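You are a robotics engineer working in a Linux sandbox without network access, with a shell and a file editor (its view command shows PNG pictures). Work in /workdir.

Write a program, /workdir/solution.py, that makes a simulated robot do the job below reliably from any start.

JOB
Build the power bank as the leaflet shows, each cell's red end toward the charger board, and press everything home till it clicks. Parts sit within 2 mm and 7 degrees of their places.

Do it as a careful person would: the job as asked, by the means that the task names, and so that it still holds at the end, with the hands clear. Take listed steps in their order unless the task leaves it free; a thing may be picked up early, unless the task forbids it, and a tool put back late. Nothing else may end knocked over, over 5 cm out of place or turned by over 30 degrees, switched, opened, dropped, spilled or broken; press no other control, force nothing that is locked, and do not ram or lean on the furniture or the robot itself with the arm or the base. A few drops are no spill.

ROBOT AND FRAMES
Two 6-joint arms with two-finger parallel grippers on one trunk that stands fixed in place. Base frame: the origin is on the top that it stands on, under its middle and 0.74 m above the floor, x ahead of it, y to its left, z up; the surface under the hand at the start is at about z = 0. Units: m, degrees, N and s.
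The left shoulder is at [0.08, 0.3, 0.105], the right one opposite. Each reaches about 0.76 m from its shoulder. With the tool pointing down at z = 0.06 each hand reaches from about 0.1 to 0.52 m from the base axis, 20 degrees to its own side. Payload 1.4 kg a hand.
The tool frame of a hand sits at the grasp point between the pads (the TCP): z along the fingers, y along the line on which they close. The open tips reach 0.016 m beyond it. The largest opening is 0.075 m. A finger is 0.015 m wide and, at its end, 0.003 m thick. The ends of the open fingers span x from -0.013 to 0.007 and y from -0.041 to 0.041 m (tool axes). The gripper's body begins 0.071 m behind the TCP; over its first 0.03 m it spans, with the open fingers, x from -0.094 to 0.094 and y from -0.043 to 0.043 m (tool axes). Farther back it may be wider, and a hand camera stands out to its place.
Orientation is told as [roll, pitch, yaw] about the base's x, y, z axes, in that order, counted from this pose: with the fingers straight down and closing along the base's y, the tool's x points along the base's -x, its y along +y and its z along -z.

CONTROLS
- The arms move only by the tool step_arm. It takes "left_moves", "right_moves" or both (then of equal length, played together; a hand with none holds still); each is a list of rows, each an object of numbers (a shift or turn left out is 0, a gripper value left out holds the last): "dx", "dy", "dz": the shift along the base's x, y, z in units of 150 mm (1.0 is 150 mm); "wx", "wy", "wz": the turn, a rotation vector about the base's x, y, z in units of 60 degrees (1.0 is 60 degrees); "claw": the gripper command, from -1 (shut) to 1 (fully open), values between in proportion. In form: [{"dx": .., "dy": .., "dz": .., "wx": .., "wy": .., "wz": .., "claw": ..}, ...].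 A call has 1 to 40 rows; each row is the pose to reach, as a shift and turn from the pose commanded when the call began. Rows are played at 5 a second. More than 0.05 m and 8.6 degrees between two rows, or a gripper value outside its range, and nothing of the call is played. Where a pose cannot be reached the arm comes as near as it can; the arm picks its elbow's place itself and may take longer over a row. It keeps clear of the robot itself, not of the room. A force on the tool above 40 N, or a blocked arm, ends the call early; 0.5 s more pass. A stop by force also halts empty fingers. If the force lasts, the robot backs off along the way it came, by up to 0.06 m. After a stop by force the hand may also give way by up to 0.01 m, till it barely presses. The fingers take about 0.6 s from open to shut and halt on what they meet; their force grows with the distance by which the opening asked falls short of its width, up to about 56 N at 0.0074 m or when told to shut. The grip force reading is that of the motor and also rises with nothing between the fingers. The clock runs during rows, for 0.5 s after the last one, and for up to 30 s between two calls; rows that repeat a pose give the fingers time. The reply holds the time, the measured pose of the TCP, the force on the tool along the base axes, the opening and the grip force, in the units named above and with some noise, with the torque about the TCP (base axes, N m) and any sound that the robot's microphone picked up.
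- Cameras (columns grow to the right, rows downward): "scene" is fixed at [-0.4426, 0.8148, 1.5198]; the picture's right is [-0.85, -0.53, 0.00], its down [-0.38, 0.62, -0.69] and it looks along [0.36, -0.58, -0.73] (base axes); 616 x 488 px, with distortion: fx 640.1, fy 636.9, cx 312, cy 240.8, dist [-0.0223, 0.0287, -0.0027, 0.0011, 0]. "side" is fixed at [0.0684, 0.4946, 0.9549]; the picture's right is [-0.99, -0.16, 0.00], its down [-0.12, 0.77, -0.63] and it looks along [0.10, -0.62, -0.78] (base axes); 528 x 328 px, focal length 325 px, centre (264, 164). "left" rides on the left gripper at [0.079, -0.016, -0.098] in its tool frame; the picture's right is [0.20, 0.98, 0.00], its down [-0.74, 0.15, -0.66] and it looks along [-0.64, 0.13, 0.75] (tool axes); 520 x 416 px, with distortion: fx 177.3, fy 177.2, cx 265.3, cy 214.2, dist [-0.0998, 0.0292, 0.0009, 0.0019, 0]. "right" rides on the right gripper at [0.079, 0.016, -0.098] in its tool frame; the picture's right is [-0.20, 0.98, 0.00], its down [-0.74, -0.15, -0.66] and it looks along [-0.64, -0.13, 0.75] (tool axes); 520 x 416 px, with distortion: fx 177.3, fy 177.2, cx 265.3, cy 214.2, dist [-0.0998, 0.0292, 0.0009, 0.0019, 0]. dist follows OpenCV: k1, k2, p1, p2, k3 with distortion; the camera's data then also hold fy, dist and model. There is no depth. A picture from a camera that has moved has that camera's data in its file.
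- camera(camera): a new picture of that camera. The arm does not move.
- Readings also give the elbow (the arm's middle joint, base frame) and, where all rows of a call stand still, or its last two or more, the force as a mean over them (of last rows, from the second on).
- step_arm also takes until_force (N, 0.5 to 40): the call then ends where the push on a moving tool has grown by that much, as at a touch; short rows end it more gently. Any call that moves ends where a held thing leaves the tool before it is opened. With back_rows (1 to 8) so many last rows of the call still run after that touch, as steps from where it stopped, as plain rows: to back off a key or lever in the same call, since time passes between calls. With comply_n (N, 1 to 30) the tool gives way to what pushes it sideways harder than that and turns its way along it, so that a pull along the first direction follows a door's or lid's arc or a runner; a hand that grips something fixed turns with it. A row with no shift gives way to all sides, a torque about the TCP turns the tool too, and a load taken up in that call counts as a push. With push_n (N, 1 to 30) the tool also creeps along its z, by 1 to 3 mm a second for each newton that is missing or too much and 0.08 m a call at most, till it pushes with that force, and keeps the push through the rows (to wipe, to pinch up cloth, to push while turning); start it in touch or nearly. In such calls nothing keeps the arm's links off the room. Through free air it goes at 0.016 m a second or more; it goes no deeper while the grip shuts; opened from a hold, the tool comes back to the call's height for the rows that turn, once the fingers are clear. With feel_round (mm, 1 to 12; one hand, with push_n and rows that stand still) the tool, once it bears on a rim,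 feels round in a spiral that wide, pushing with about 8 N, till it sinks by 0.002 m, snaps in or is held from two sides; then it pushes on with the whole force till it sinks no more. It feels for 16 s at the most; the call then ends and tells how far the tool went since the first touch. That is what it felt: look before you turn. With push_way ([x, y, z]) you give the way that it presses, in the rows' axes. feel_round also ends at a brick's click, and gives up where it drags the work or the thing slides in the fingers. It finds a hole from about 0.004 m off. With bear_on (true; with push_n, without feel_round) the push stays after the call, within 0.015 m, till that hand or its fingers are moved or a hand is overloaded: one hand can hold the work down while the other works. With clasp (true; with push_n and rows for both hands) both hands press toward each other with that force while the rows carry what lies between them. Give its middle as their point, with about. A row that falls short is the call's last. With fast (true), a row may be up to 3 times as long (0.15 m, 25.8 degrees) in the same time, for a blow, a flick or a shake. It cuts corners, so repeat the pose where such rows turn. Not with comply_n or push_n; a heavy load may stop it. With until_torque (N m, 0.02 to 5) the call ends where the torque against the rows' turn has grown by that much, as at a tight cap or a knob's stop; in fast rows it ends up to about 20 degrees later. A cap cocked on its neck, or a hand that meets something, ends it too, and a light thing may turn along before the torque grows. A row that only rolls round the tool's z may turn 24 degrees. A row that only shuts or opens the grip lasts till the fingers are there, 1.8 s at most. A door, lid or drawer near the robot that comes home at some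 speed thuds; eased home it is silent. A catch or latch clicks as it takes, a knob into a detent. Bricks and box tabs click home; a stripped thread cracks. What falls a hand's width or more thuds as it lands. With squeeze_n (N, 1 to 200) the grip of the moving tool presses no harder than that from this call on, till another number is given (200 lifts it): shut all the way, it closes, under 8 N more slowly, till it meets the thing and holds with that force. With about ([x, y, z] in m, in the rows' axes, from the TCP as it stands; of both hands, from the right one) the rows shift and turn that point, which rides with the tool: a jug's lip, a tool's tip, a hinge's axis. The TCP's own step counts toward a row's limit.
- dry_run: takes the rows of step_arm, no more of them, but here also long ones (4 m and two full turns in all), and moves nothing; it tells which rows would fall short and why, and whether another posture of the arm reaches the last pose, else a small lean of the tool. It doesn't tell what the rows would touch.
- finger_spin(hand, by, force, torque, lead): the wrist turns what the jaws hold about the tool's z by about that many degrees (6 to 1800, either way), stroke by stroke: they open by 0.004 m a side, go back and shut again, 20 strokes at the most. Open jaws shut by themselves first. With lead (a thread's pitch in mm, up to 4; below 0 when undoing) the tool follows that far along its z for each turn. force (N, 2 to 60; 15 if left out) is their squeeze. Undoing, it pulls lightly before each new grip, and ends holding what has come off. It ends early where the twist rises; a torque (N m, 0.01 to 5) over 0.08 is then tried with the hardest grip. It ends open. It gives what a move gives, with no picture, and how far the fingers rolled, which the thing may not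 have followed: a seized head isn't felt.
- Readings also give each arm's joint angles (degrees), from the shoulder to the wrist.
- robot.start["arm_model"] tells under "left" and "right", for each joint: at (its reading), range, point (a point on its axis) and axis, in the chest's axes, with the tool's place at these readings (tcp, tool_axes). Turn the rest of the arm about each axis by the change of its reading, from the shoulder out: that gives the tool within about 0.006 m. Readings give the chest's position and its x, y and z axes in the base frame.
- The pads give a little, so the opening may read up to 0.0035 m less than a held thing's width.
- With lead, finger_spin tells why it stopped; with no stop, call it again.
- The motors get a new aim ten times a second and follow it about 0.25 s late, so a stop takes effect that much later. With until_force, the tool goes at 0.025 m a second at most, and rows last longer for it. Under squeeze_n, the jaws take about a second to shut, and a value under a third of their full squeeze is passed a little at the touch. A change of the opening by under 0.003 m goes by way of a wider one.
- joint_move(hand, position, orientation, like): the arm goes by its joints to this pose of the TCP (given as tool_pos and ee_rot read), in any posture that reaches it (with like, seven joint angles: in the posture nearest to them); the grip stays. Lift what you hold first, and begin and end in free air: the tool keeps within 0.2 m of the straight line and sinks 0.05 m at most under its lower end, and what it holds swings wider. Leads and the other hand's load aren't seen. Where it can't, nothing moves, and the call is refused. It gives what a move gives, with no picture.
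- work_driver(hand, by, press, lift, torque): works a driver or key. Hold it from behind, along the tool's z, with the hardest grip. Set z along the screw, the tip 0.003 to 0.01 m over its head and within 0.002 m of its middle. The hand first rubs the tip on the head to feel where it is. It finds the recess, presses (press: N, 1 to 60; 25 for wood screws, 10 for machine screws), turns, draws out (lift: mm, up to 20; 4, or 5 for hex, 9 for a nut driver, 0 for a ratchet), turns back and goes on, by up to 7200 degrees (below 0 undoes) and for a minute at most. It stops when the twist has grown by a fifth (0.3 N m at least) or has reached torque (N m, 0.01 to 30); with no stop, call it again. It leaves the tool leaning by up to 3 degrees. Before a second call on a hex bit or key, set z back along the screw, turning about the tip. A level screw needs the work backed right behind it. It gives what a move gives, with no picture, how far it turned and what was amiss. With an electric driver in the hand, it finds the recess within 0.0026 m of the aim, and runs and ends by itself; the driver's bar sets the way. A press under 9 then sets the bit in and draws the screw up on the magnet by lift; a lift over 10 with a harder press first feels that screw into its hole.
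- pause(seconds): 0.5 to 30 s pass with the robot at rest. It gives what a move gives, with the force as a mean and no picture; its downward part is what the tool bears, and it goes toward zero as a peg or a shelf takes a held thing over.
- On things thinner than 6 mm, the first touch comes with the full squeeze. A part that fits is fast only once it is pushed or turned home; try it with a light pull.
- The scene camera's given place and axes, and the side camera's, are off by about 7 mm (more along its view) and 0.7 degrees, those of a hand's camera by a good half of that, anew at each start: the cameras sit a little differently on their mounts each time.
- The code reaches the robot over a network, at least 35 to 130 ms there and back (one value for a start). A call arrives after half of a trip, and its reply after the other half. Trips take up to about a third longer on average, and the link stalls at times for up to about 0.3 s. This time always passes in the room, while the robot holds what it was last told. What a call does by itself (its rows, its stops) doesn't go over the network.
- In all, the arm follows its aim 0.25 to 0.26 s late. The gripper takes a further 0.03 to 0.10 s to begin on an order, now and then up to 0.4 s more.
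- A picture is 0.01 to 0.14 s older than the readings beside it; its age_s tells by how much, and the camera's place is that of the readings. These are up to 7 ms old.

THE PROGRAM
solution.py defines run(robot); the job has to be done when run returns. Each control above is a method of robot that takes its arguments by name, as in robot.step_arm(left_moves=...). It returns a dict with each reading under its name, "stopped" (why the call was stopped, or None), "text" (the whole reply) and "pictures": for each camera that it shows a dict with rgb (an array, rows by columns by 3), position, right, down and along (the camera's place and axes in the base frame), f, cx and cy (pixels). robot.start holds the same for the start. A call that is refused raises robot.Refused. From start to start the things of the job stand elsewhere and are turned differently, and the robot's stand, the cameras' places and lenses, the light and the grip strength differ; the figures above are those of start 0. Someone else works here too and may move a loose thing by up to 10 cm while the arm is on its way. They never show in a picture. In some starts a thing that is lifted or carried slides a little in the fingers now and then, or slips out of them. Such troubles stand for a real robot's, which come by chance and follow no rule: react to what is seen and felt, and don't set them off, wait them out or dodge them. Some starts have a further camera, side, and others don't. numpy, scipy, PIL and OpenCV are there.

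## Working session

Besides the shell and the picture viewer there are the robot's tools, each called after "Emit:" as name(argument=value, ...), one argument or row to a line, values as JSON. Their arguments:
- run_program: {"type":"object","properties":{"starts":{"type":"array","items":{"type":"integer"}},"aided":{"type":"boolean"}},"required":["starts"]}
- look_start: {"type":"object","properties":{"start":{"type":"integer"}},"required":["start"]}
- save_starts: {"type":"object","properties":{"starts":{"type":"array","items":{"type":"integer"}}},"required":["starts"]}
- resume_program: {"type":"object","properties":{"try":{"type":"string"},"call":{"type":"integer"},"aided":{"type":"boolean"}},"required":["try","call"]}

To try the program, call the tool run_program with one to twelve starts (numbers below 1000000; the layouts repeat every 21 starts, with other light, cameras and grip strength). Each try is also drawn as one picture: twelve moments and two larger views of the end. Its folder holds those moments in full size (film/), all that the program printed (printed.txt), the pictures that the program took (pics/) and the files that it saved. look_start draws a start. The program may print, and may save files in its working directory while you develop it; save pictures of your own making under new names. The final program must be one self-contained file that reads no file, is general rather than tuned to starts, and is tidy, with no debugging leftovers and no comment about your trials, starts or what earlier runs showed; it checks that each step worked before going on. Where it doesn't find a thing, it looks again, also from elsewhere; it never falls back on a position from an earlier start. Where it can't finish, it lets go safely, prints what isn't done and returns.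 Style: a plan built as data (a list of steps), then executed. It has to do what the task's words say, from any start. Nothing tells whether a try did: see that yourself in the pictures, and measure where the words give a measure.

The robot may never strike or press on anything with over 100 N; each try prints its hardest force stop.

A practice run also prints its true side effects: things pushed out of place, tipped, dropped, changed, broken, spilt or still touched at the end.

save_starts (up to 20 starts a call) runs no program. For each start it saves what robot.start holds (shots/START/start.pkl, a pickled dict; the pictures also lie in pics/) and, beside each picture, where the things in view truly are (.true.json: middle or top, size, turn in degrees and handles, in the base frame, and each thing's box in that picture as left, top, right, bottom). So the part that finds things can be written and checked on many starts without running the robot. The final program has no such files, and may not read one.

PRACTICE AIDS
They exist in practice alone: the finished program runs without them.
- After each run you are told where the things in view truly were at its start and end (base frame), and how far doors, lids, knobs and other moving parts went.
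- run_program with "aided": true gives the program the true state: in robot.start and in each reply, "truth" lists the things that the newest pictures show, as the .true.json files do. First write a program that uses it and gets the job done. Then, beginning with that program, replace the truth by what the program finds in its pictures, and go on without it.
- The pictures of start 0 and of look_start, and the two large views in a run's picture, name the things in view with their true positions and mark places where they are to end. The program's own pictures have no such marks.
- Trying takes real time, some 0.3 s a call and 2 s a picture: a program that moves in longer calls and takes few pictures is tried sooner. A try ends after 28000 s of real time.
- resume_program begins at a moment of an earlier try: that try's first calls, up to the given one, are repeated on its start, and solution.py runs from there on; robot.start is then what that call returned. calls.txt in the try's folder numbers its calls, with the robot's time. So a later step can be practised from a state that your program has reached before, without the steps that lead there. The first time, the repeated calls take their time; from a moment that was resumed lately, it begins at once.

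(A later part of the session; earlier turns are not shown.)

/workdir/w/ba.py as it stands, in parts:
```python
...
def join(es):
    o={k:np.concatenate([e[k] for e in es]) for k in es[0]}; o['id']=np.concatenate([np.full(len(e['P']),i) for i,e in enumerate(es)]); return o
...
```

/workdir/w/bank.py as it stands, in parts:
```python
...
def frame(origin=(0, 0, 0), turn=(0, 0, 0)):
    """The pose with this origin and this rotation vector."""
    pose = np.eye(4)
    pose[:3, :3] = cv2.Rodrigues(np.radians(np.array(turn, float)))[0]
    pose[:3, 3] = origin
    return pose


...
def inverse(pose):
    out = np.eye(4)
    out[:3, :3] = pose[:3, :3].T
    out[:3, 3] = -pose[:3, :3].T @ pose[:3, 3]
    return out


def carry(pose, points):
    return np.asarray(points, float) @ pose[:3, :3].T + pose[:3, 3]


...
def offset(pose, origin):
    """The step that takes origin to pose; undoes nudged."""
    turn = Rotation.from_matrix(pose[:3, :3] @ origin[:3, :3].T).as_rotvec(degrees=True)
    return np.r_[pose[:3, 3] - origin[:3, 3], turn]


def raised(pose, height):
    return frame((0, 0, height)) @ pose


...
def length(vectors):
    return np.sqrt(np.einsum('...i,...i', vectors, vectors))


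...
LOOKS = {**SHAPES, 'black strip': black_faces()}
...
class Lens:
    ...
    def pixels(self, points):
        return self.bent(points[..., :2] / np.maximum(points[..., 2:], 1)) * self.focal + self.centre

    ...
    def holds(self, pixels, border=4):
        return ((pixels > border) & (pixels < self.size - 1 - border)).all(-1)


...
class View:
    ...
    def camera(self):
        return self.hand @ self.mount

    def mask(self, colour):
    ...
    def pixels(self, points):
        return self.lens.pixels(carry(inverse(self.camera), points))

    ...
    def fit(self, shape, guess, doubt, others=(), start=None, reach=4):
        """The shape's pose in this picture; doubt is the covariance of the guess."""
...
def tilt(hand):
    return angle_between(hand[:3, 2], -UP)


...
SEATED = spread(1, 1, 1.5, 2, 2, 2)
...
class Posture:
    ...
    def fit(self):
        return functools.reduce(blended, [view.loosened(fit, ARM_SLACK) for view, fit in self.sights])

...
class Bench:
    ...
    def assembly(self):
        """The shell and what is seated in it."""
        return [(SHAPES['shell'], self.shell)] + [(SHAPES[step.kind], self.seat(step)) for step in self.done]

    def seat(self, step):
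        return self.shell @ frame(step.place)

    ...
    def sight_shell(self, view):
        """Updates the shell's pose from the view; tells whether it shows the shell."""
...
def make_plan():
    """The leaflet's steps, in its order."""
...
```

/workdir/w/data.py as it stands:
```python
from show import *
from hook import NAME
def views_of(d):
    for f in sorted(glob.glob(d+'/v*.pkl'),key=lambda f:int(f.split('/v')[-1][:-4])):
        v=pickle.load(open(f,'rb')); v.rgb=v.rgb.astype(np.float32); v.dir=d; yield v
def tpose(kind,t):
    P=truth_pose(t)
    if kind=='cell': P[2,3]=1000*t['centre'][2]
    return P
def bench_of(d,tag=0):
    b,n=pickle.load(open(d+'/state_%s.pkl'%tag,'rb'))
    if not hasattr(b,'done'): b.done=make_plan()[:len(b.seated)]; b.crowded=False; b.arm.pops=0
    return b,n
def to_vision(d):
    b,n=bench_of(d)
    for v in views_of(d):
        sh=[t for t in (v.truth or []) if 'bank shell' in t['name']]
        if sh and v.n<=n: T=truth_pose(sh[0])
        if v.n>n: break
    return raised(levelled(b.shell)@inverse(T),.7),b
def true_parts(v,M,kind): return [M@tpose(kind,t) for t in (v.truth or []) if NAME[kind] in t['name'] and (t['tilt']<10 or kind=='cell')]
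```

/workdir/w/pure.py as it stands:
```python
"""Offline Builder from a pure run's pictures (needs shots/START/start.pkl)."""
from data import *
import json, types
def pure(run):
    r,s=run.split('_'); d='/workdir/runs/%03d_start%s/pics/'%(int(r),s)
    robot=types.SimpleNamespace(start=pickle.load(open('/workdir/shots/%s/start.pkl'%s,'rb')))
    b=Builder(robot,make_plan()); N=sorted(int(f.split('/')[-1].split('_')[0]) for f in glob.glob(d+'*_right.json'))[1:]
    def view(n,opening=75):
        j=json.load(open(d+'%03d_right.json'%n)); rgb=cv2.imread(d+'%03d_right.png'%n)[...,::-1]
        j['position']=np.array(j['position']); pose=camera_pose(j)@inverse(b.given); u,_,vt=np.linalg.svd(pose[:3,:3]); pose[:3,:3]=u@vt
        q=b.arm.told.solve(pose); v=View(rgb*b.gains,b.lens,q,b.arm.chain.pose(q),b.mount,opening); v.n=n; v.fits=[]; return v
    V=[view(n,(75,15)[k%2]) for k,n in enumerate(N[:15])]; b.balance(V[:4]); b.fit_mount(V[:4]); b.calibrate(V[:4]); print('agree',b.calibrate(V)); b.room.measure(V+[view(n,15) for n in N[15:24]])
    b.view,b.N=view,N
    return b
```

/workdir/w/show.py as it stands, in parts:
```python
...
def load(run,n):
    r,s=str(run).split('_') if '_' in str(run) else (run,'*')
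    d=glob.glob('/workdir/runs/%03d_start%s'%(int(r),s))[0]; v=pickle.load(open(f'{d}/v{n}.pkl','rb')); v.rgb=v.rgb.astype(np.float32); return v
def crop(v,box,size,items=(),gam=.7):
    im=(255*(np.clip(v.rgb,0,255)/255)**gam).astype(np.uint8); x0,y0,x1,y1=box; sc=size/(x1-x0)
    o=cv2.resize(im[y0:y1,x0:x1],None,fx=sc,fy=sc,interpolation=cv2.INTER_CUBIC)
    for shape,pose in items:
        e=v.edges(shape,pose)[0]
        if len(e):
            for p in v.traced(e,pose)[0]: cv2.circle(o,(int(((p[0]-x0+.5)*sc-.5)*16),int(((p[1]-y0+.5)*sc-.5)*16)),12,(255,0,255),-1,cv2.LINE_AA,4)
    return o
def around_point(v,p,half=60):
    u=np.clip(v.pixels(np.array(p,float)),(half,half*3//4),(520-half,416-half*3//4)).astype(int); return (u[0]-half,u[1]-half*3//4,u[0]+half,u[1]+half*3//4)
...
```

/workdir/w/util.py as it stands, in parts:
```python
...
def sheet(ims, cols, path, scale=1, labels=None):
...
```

View /workdir/w/a.png

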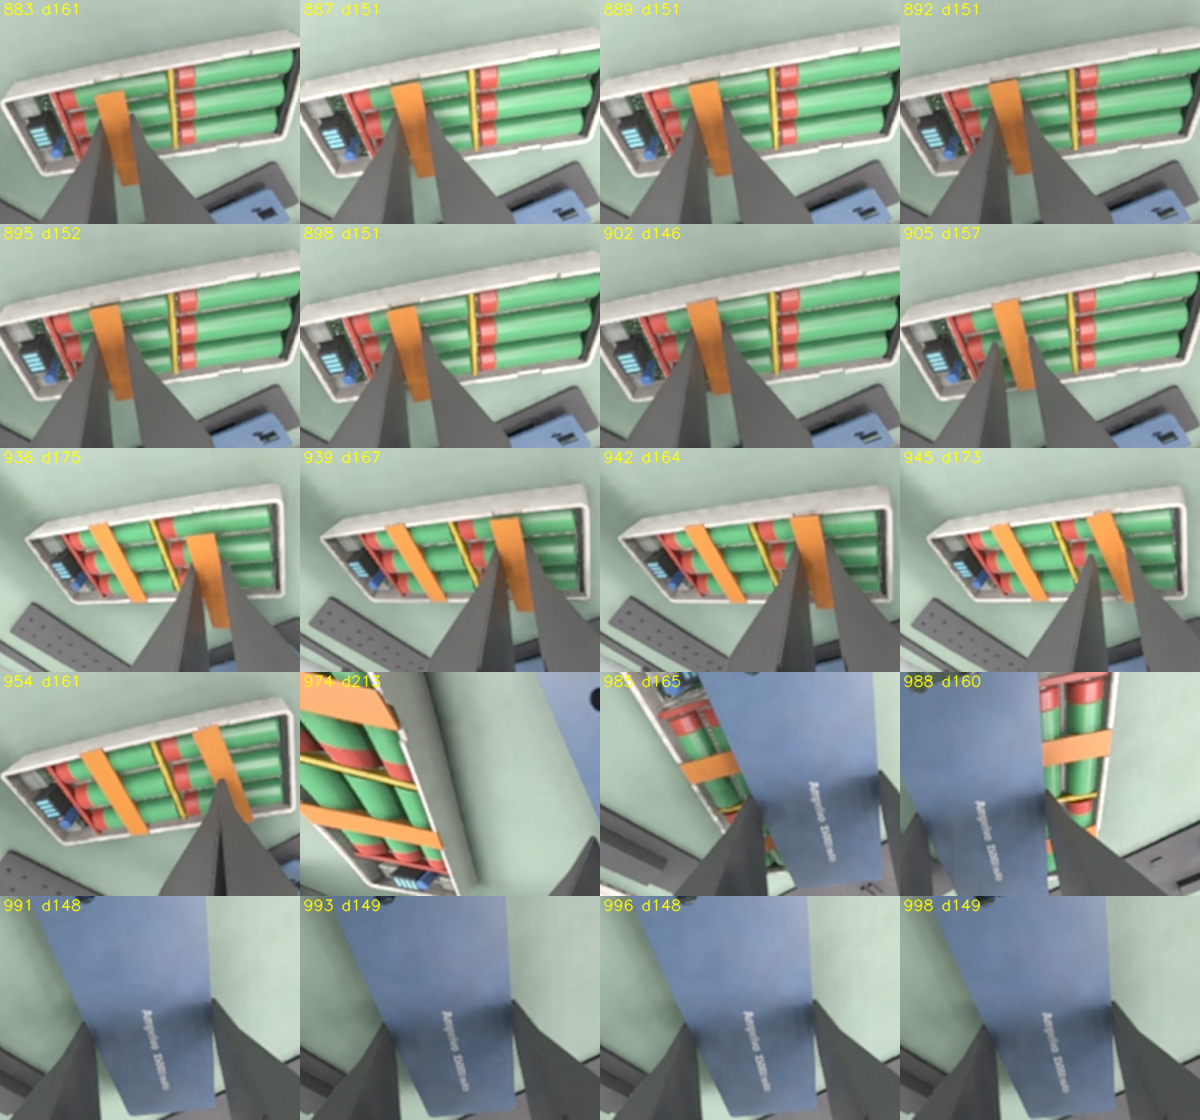

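Emit:
save_starts(
  starts=[313,314,315,316,317,318,319,320,321,322,323,324],
)

```text
shots/313: start.pkl, pics/000_scene.true.json, pics/000_right.true.json, pics/000_left.true.json, pics/000_side.true.json
shots/314: start.pkl, pics/000_scene.true.json, pics/000_right.true.json, pics/000_left.true.json, pics/000_side.true.json
shots/315: start.pkl, pics/000_scene.true.json, pics/000_right.true.json, pics/000_left.true.json, pics/000_side.true.json
shots/316: start.pkl, pics/000_scene.true.json, pics/000_right.true.json, pics/000_left.true.json, pics/000_side.true.json
shots/317: start.pkl, pics/000_scene.true.json, pics/000_right.true.json, pics/000_left.true.json, pics/000_side.true.json
shots/318: start.pkl, pics/000_scene.true.json, pics/000_right.true.json, pics/000_left.true.json, pics/000_side.true.json
shots/319: start.pkl, pics/000_scene.true.json, pics/000_right.true.json, pics/000_left.true.json, pics/000_side.true.json
shots/320: start.pkl, pics/000_scene.true.json, pics/000_right.true.json, pics/000_left.true.json, pics/000_side.true.json
shots/321: start.pkl, pics/000_scene.true.json, pics/000_right.true.json, pics/000_left.true.json, pics/000_side.true.json
shots/322: start.pkl, pics/000_scene.true.json, pics/000_right.true.json, pics/000_left.true.json, pics/000_side.true.json
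shots/323: start.pkl, pics/000_scene.true.json, pics/000_right.true.json, pics/000_left.true.json, pics/000_side.true.json
shots/324: start.pkl, pics/000_scene.true.json, pics/000_right.true.json, pics/000_left.true.json, pics/000_side.true.json
```

```bash
cd /workdir/w; cat > t116.py <<'E'
from pure import *
from show import *
b=pure('57_323'); plan=make_plan(); b.shell=frame((270,-256,0),(0,0,59)); ims=[];lab=[]
for k,ns in ((12,((902,13),(905,20),(936,13))),(13,((942,13),(945,20),(954,0),(974,75),(985,66),(988,66)))):
  b.done=plan[:k]; st=plan[k]
  for n,op in ns:
    v=b.view(n,op); ok=b.sight_shell(v)
    f=v.fit(LOOKS['strap'],raised(b.seat(st),2),SEATED*4,b.assembly())
    h=inverse(b.seat(st))@v.hand; r=inverse(v.hand)@f.pose
    print(k,n,ok,'strap',offset(inverse(b.seat(st))@f.pose,np.eye(4)).round(1),round(f.support,2),round(f.seen,2), 'hand y',np.degrees(h[:3,1]).round(1),h[:3,3].round(1),'tilt',round(tilt(v.hand)),'in hand',np.degrees(r[:3,1]).round(1))
    for y in (33,-33):
        p=carry(b.seat(st),(0,y,5))
        if v.lens.holds(v.pixels(p)) and k==13:
            ims.append(crop(v,around_point(v,p,24),240)); lab.append('%d y%d'%(n,y))
sheet(ims,6,'a.png',labels=lab)
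E
python t116.py 2>&1 | grep -v sight_shell; python - <<'E'
last=0;out=[]
for l in open('/workdir/runs/057_start323/calls.txt'):
    p=l.split()
    if len(p)<4: continue
    t=float(p[1])
    if 835<=int(p[0])<=930: out.append('D' if p[3]=='dry_run' else ('| C%s'%(p[0]) if p[3]=='camera' else '%.1f'%(t-last)))
    last=t
print(' '.join(out))
E
```

```text
agree 11
12 902 True strap [-1.4  0.2  3.7 -0.   1.6 -0.2] 1.0 0.43 hand y [57.3 -0.1 -0.1] [-1.1 11.1  5.3] tilt 1 in hand [57.3  0.1 -0.6]
12 905 True strap [-0.2  1.3  3.7  1.   1.2 -0.1] 0.97 1.0 hand y [57.3 -0.2 -0.4] [ 0.  10.5 19.3] tilt 1 in hand [57.3 -0.1 -1.5]
12 936 True strap [-0.4  1.   1.1  0.3  1.9  0.9] 0.88 0.71 hand y [ 56.4  -0.2 -10. ] [69.5  4.9 24.5] tilt 10 in hand [57.3 -1.1 -0.2]
13 942 True strap [-1.  -0.3  5.6 -0.2 -1.   0.1] 1.0 0.47 hand y [ 56.4  -0.  -10.3] [-1.4 10.1  7.7] tilt 11 in hand [57.3 -0.1 -0.1]
13 945 True strap [ 0.7 -3.   3.8  6.6 -0.1  5.3] 0.87 0.6 hand y [ 56.3  -0.1 -10.6] [-0.5  9.5 18.6] tilt 11 in hand [56.6 -6.6 -5.5]
13 954 True strap [ 0.1 -1.7  2.9 -2.5  5.8  8.5] 1.0 0.68 hand y [57.3  0.1 -0.1] [-1.2  0.5 17.5] tilt 0 in hand [56.6 -8.4  2.2]
13 974 True strap [-0.9 -0.6  1.9 -0.7 10.   8. ] 1.0 0.3 hand y [ 28.9 -49.5   0.2] [ -18.3 -166.3   11.8] tilt 1 in hand [ 21.7 -53.   -0.2]
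13 985 False strap [ 0.8  0.1  3.5 -1.7  0.9  1.6] 0.16 0.49 hand y [ 1.  57.3 -0.1] [-46.9  43.   21.7] tilt 0 in hand [ 2.7 57.2  1.6]
13 988 False strap [ 1.7 -2.7  2.8 -7.3  1.5  4.5] 0.19 0.58 hand y [ 0.1 57.3 -0.2] [-49.3 -41.6  23.1] tilt 0 in hand [ 4.7 56.7  7. ]
3.0 | C836 3.0 3.0 | C839 2.4 1.6 1.5 | C843 1.4 1.7 | C846 3.5 2.9 2.0 1.1 1.2 0.8 1.7 D 3.3 | C856 D 2.9 | C859 D D D D 3.3 3.4 | C866 3.0 | C868 2.6 2.1 1.8 D D D 4.7 | C876 3.4 2.9 | C879 2.2 1.6 | C882 1.3 1.8 | C885 3.7 3.0 1.9 1.2 1.2 1.1 0.8 1.7 | C894 3.7 1.9 1.2 1.1 1.2 0.8 1.7 D 2.5 | C904 D 1.9 | C907 D D D D 3.6 3.4 | C914 1.8 1.6 1.5 1.8 1.8 D D D 7.1 | C924 D 2.1 | C927 4.4 3.0 | C930
```

View /workdir/w/a.png

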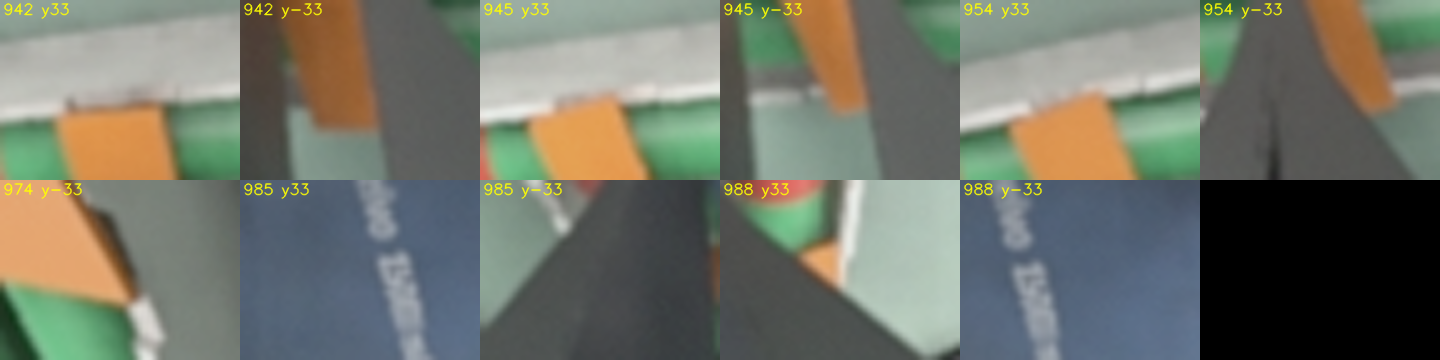

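```bash
cd /workdir/w; cat > t117.py <<'E'
from pure import *
from show import *
import io,contextlib
with contextlib.redirect_stdout(io.StringIO()): from m57 import T
ims=[];lab=[]
for s in map(int,sys.argv[2:]):
    b=pure('57_%d'%s); plan=make_plan(); x,y,a=T[s][0]; S=frame((x,y,0),(0,0,a)); res={}; pic=None
    for n in b.N[-32:]:
        v=b.view(n,18); b.shell=S; b.done=plan[:13]
        if length(v.camera[:3,3]-S[:3,3])>240 or v.mask('blue').mean()>0.12 or not b.sight_shell(v): continue
        b.sight_shell(v); b.sight_shell(v)
        for k,st in enumerate(plan[:14]):
            b.done=plan[:k]+plan[k+1:14]
            f=v.fit(LOOKS[st.kind],b.seat(st),SEATED*(4 if k>11 else 1),b.assembly())
            if f.support>0.75 and f.seen>0.25:
                res[k]=(n,offset(inverse(b.seat(st))@f.pose,np.eye(4)))
                if k==13 and length(v.hand[:2,3]-b.seat(st)[:2,3])<40: pic=(crop(v,around_point(v,carry(b.shell,(5,0,15)),135),300),'%d #%d'%(s,n))
    print(s,'fitted',len(res),'of 14; straps',[(res[k][0],res[k][1][[0,5]].round(1).tolist()) for k in (12,13) if k in res],'strips',[res[k][1][:3].round(1).tolist() for k in (3,4,5) if k in res],flush=True)
    if pic: ims.append(pic[0]); lab.append(pic[1])
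pickle.dump((ims,lab),open('/tmp/s%s.pkl'%sys.argv[1],'wb'))
E
(OMP_NUM_THREADS=1 timeout 400 python t117.py 0 313 314 315 316 317 318 > /tmp/o0 2>&1 & OMP_NUM_THREADS=1 timeout 400 python t117.py 1 319 320 321 322 324 > /tmp/o1 2>&1; wait); cat /tmp/o0 /tmp/o1 | grep -v 'sight_shell\|agree'
python - <<'E'
from show import *
A=[pickle.load(open('/tmp/s%d.pkl'%k,'rb')) for k in (0,1)]
sheet(A[0][0]+A[1][0],4,'a.png',labels=A[0][1]+A[1][1])
ims=[]
for s in range(313,325):
    im=cv2.imread(sorted(glob.glob('/workdir/runs/057_start%d/film/*.png'%s))[-1])[70:400,140:540].copy(); cv2.putText(im,str(s),(4,20),0,.7,(0,0,255),2); ims.append(cv2.resize(im,(340,280),interpolation=cv2.INTER_AREA))
cv2.imwrite('b.png',np.vstack([np.hstack(ims[k:k+4]) for k in (0,4,8)]))
E
```

```text
313 fitted 13 of 14; straps [(710, [1.0, -1.3])] strips [[-0.1, 0.1, 0.1], [1.1, -0.6, 0.0], [0.1, 0.5, 1.4]]
314 fitted 13 of 14; straps [(957, [-1.1, -0.5]), (957, [0.0, -0.6])] strips [[-0.1, 0.2, -0.1], [-0.2, 0.3, -0.2]]
315 fitted 12 of 14; straps [(883, [-0.5, 0.5]), (883, [0.1, -0.4])] strips [[-0.2, 0.5, -0.2], [-0.1, 0.1, -0.0]]
316 fitted 14 of 14; straps [(876, [-0.1, 0.6]), (876, [0.9, -0.5])] strips [[0.1, -0.3, -0.6], [-1.0, -0.2, -0.1], [0.6, 0.7, 1.4]]
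317 fitted 14 of 14; straps [(762, [0.1, 1.0]), (762, [0.6, 0.9])] strips [[-0.2, -0.4, -0.4], [-0.8, -0.0, 0.2], [0.3, -0.0, 0.3]]
318 fitted 14 of 14; straps [(785, [-0.0, 0.3]), (785, [0.8, -0.9])] strips [[-0.1, -0.3, -0.2], [-1.4, -0.1, 0.3], [0.6, -0.0, 0.6]]
319 fitted 14 of 14; straps [(872, [-0.1, -0.2]), (872, [-0.6, 1.4])] strips [[-0.3, -0.5, -0.4], [-0.3, -0.7, 0.0], [0.2, -0.2, 1.1]]
320 fitted 14 of 14; straps [(816, [-1.8, -0.5]), (816, [0.9, 0.2])] strips [[0.0, -0.2, -0.5], [-0.2, -0.0, 0.0], [0.8, -0.4, 1.1]]
321 fitted 13 of 14; straps [(898, [-0.3, 1.2]), (898, [-0.1, 0.1])] strips [[-0.6, 0.9, -0.5], [-0.1, -0.0, 0.2]]
322 fitted 13 of 14; straps [(958, [-1.2, -1.7]), (958, [-0.2, -0.4])] strips [[-0.3, 0.8, -0.7], [0.0, -0.0, 0.1], [0.4, -0.1, 0.7]]
324 fitted 14 of 14; straps [(910, [-0.8, -0.7]), (913, [-0.1, -0.2])] strips [[-0.4, 0.6, -0.4], [-0.0, -0.0, 0.1], [0.8, 0.1, 0.8]]
```

View /workdir/w/a.png

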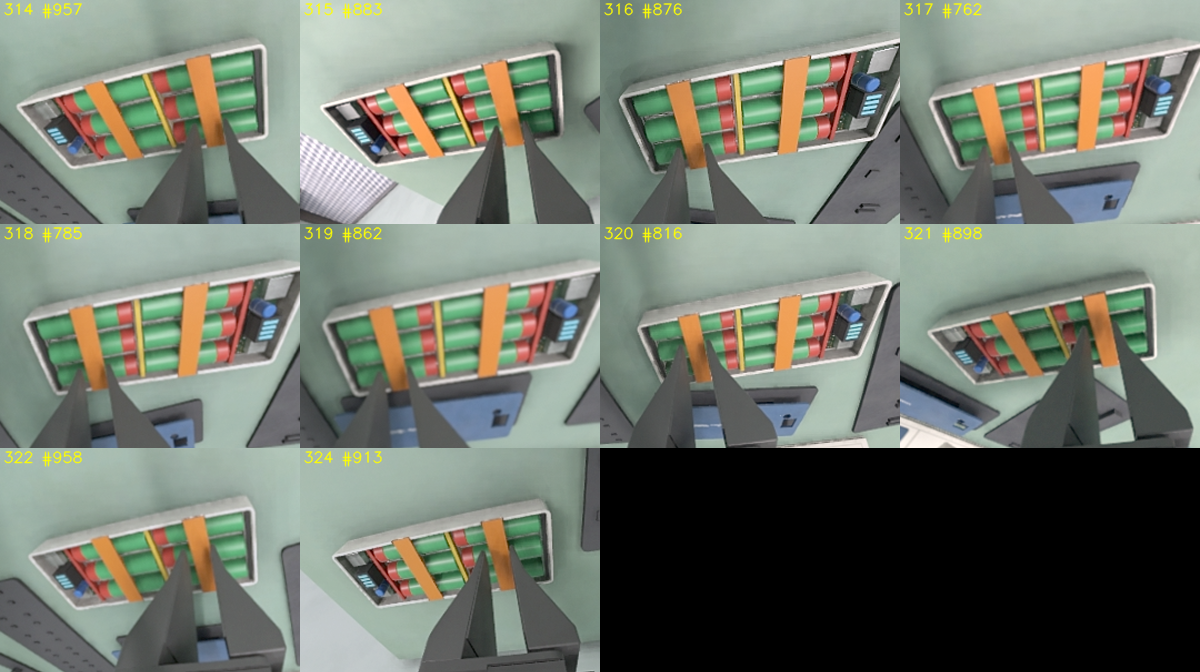

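View /workdir/w/b.png

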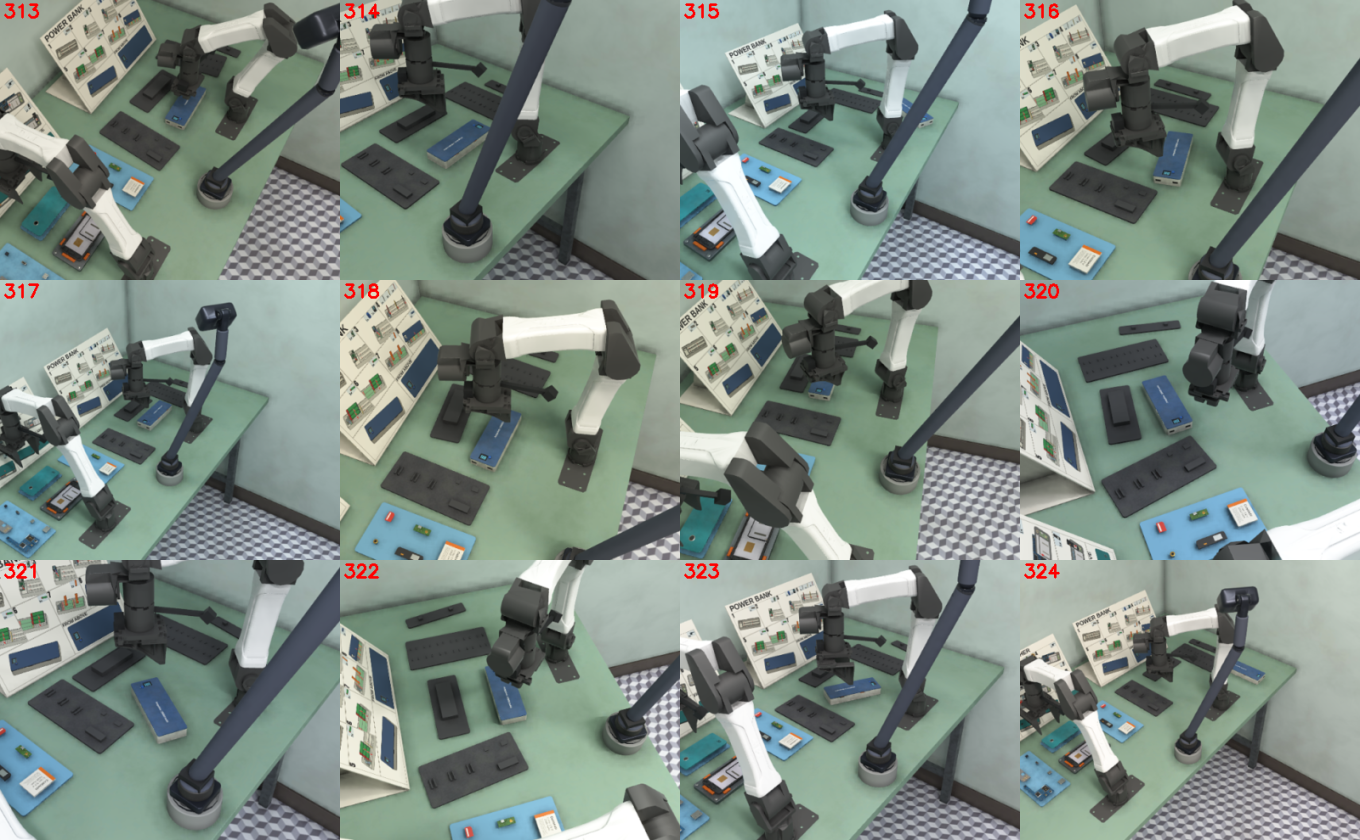

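```bash
cd /workdir; cmp solution.py runs/057_start324/solution.py && echo "same file as run"; sed -n 1,25p solution.py; echo ---; grep -nE "open\(|pickle|imread|imwrite|np\.load|truth|TODO|debug|trial|run [0-9]|start [0-9]|layout" solution.py; echo ---; grep -n "print(" solution.py; grep -nE "^\s*#" solution.py | cut -c1-150
```

```text
same file as run
"""Builds the power bank with the right arm, guided by its hand camera.

Lengths are in mm and angles in degrees. A pose is a 4 x 4 matrix. The hand's frame is the
tool's, moved out to the middle between the fingertips. A part's frame lies in the middle of
its underside and has the shell's axes once the part is seated; the shell's x runs from the
board to the far end.
"""
import contextlib
import functools
import itertools
import re
from dataclasses import dataclass, field, replace

import cv2
import numpy as np
from scipy import ndimage
from scipy.spatial import ConvexHull
from scipy.spatial.transform import Rotation


class Trouble(Exception):
    """An attempt did not come off; the step may be tried again."""


class Unreachable(Trouble):
---
---
2296:                        print(f'{step.name}: a part has popped loose and has not clicked back')
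2300:                print(f'{step.name}: {trouble}')
2363:            print(f'{builder.do_next().name}: in place')
2365:        print(f'Stopped: {trouble}. Not done: {", ".join(step.name for step in plan)}.')
33:# ---------------------------------------------------------------- poses
149:# ---------------------------------------------------------------- shapes
151:# For each colour, the mix of red, green and blue that rises at an edge into it.
407:# ---------------------------------------------------------------- pictures
409:# For each colour, its first and last hue, its least and most saturation, and its least value.
673:# ---------------------------------------------------------------- the arm
689:    # Joint offsets, their sag under the hand's weight, the stand's height and lean, the hand's mounting.
906:# ---------------------------------------------------------------- the kit
942:# The heights at which a part's underside may lie: on its holder or a tray, or on the table.
948:# The turns about its x and its y with which a part may come to lie when it falls.
955:# Points that show more of a colour than those opposite, and so tell a part's two ends apart.
961:# Dark parts are easily mistaken among the dark holders, and need more evidence.
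1043:# Turns that leave a part's outline as it is, the height of their axis, and what tells them apart.
1086:# ---------------------------------------------------------------- the room
1088:# Balls that cover the hand but for its fingers, and the wider ones that the robot keeps clear of itself.
1211:# ---------------------------------------------------------------- grips
1273:# The turns about its middle that leave a part as it is.
1277:# How far the hand may pitch, roll and skew from a grip.
1284:# The ways to set a part down, the best first: its lie, how far it may then lean, and how many more turns it needs.
1437:# ---------------------------------------------------------------- the bench
1439:# Places to look from: bearing and distance from the arm's foot, the hand's yaw and its pitch.
1444:# What one search after another adds to these places, so that each sees the table from elsewhere.
1447:# The hand's yaw, pitch and roll, and its distance, for the looks at the shell that calibrate the arm.
1841:# ---------------------------------------------------------------- the work
2319:# ---------------------------------------------------------------- the plan
```

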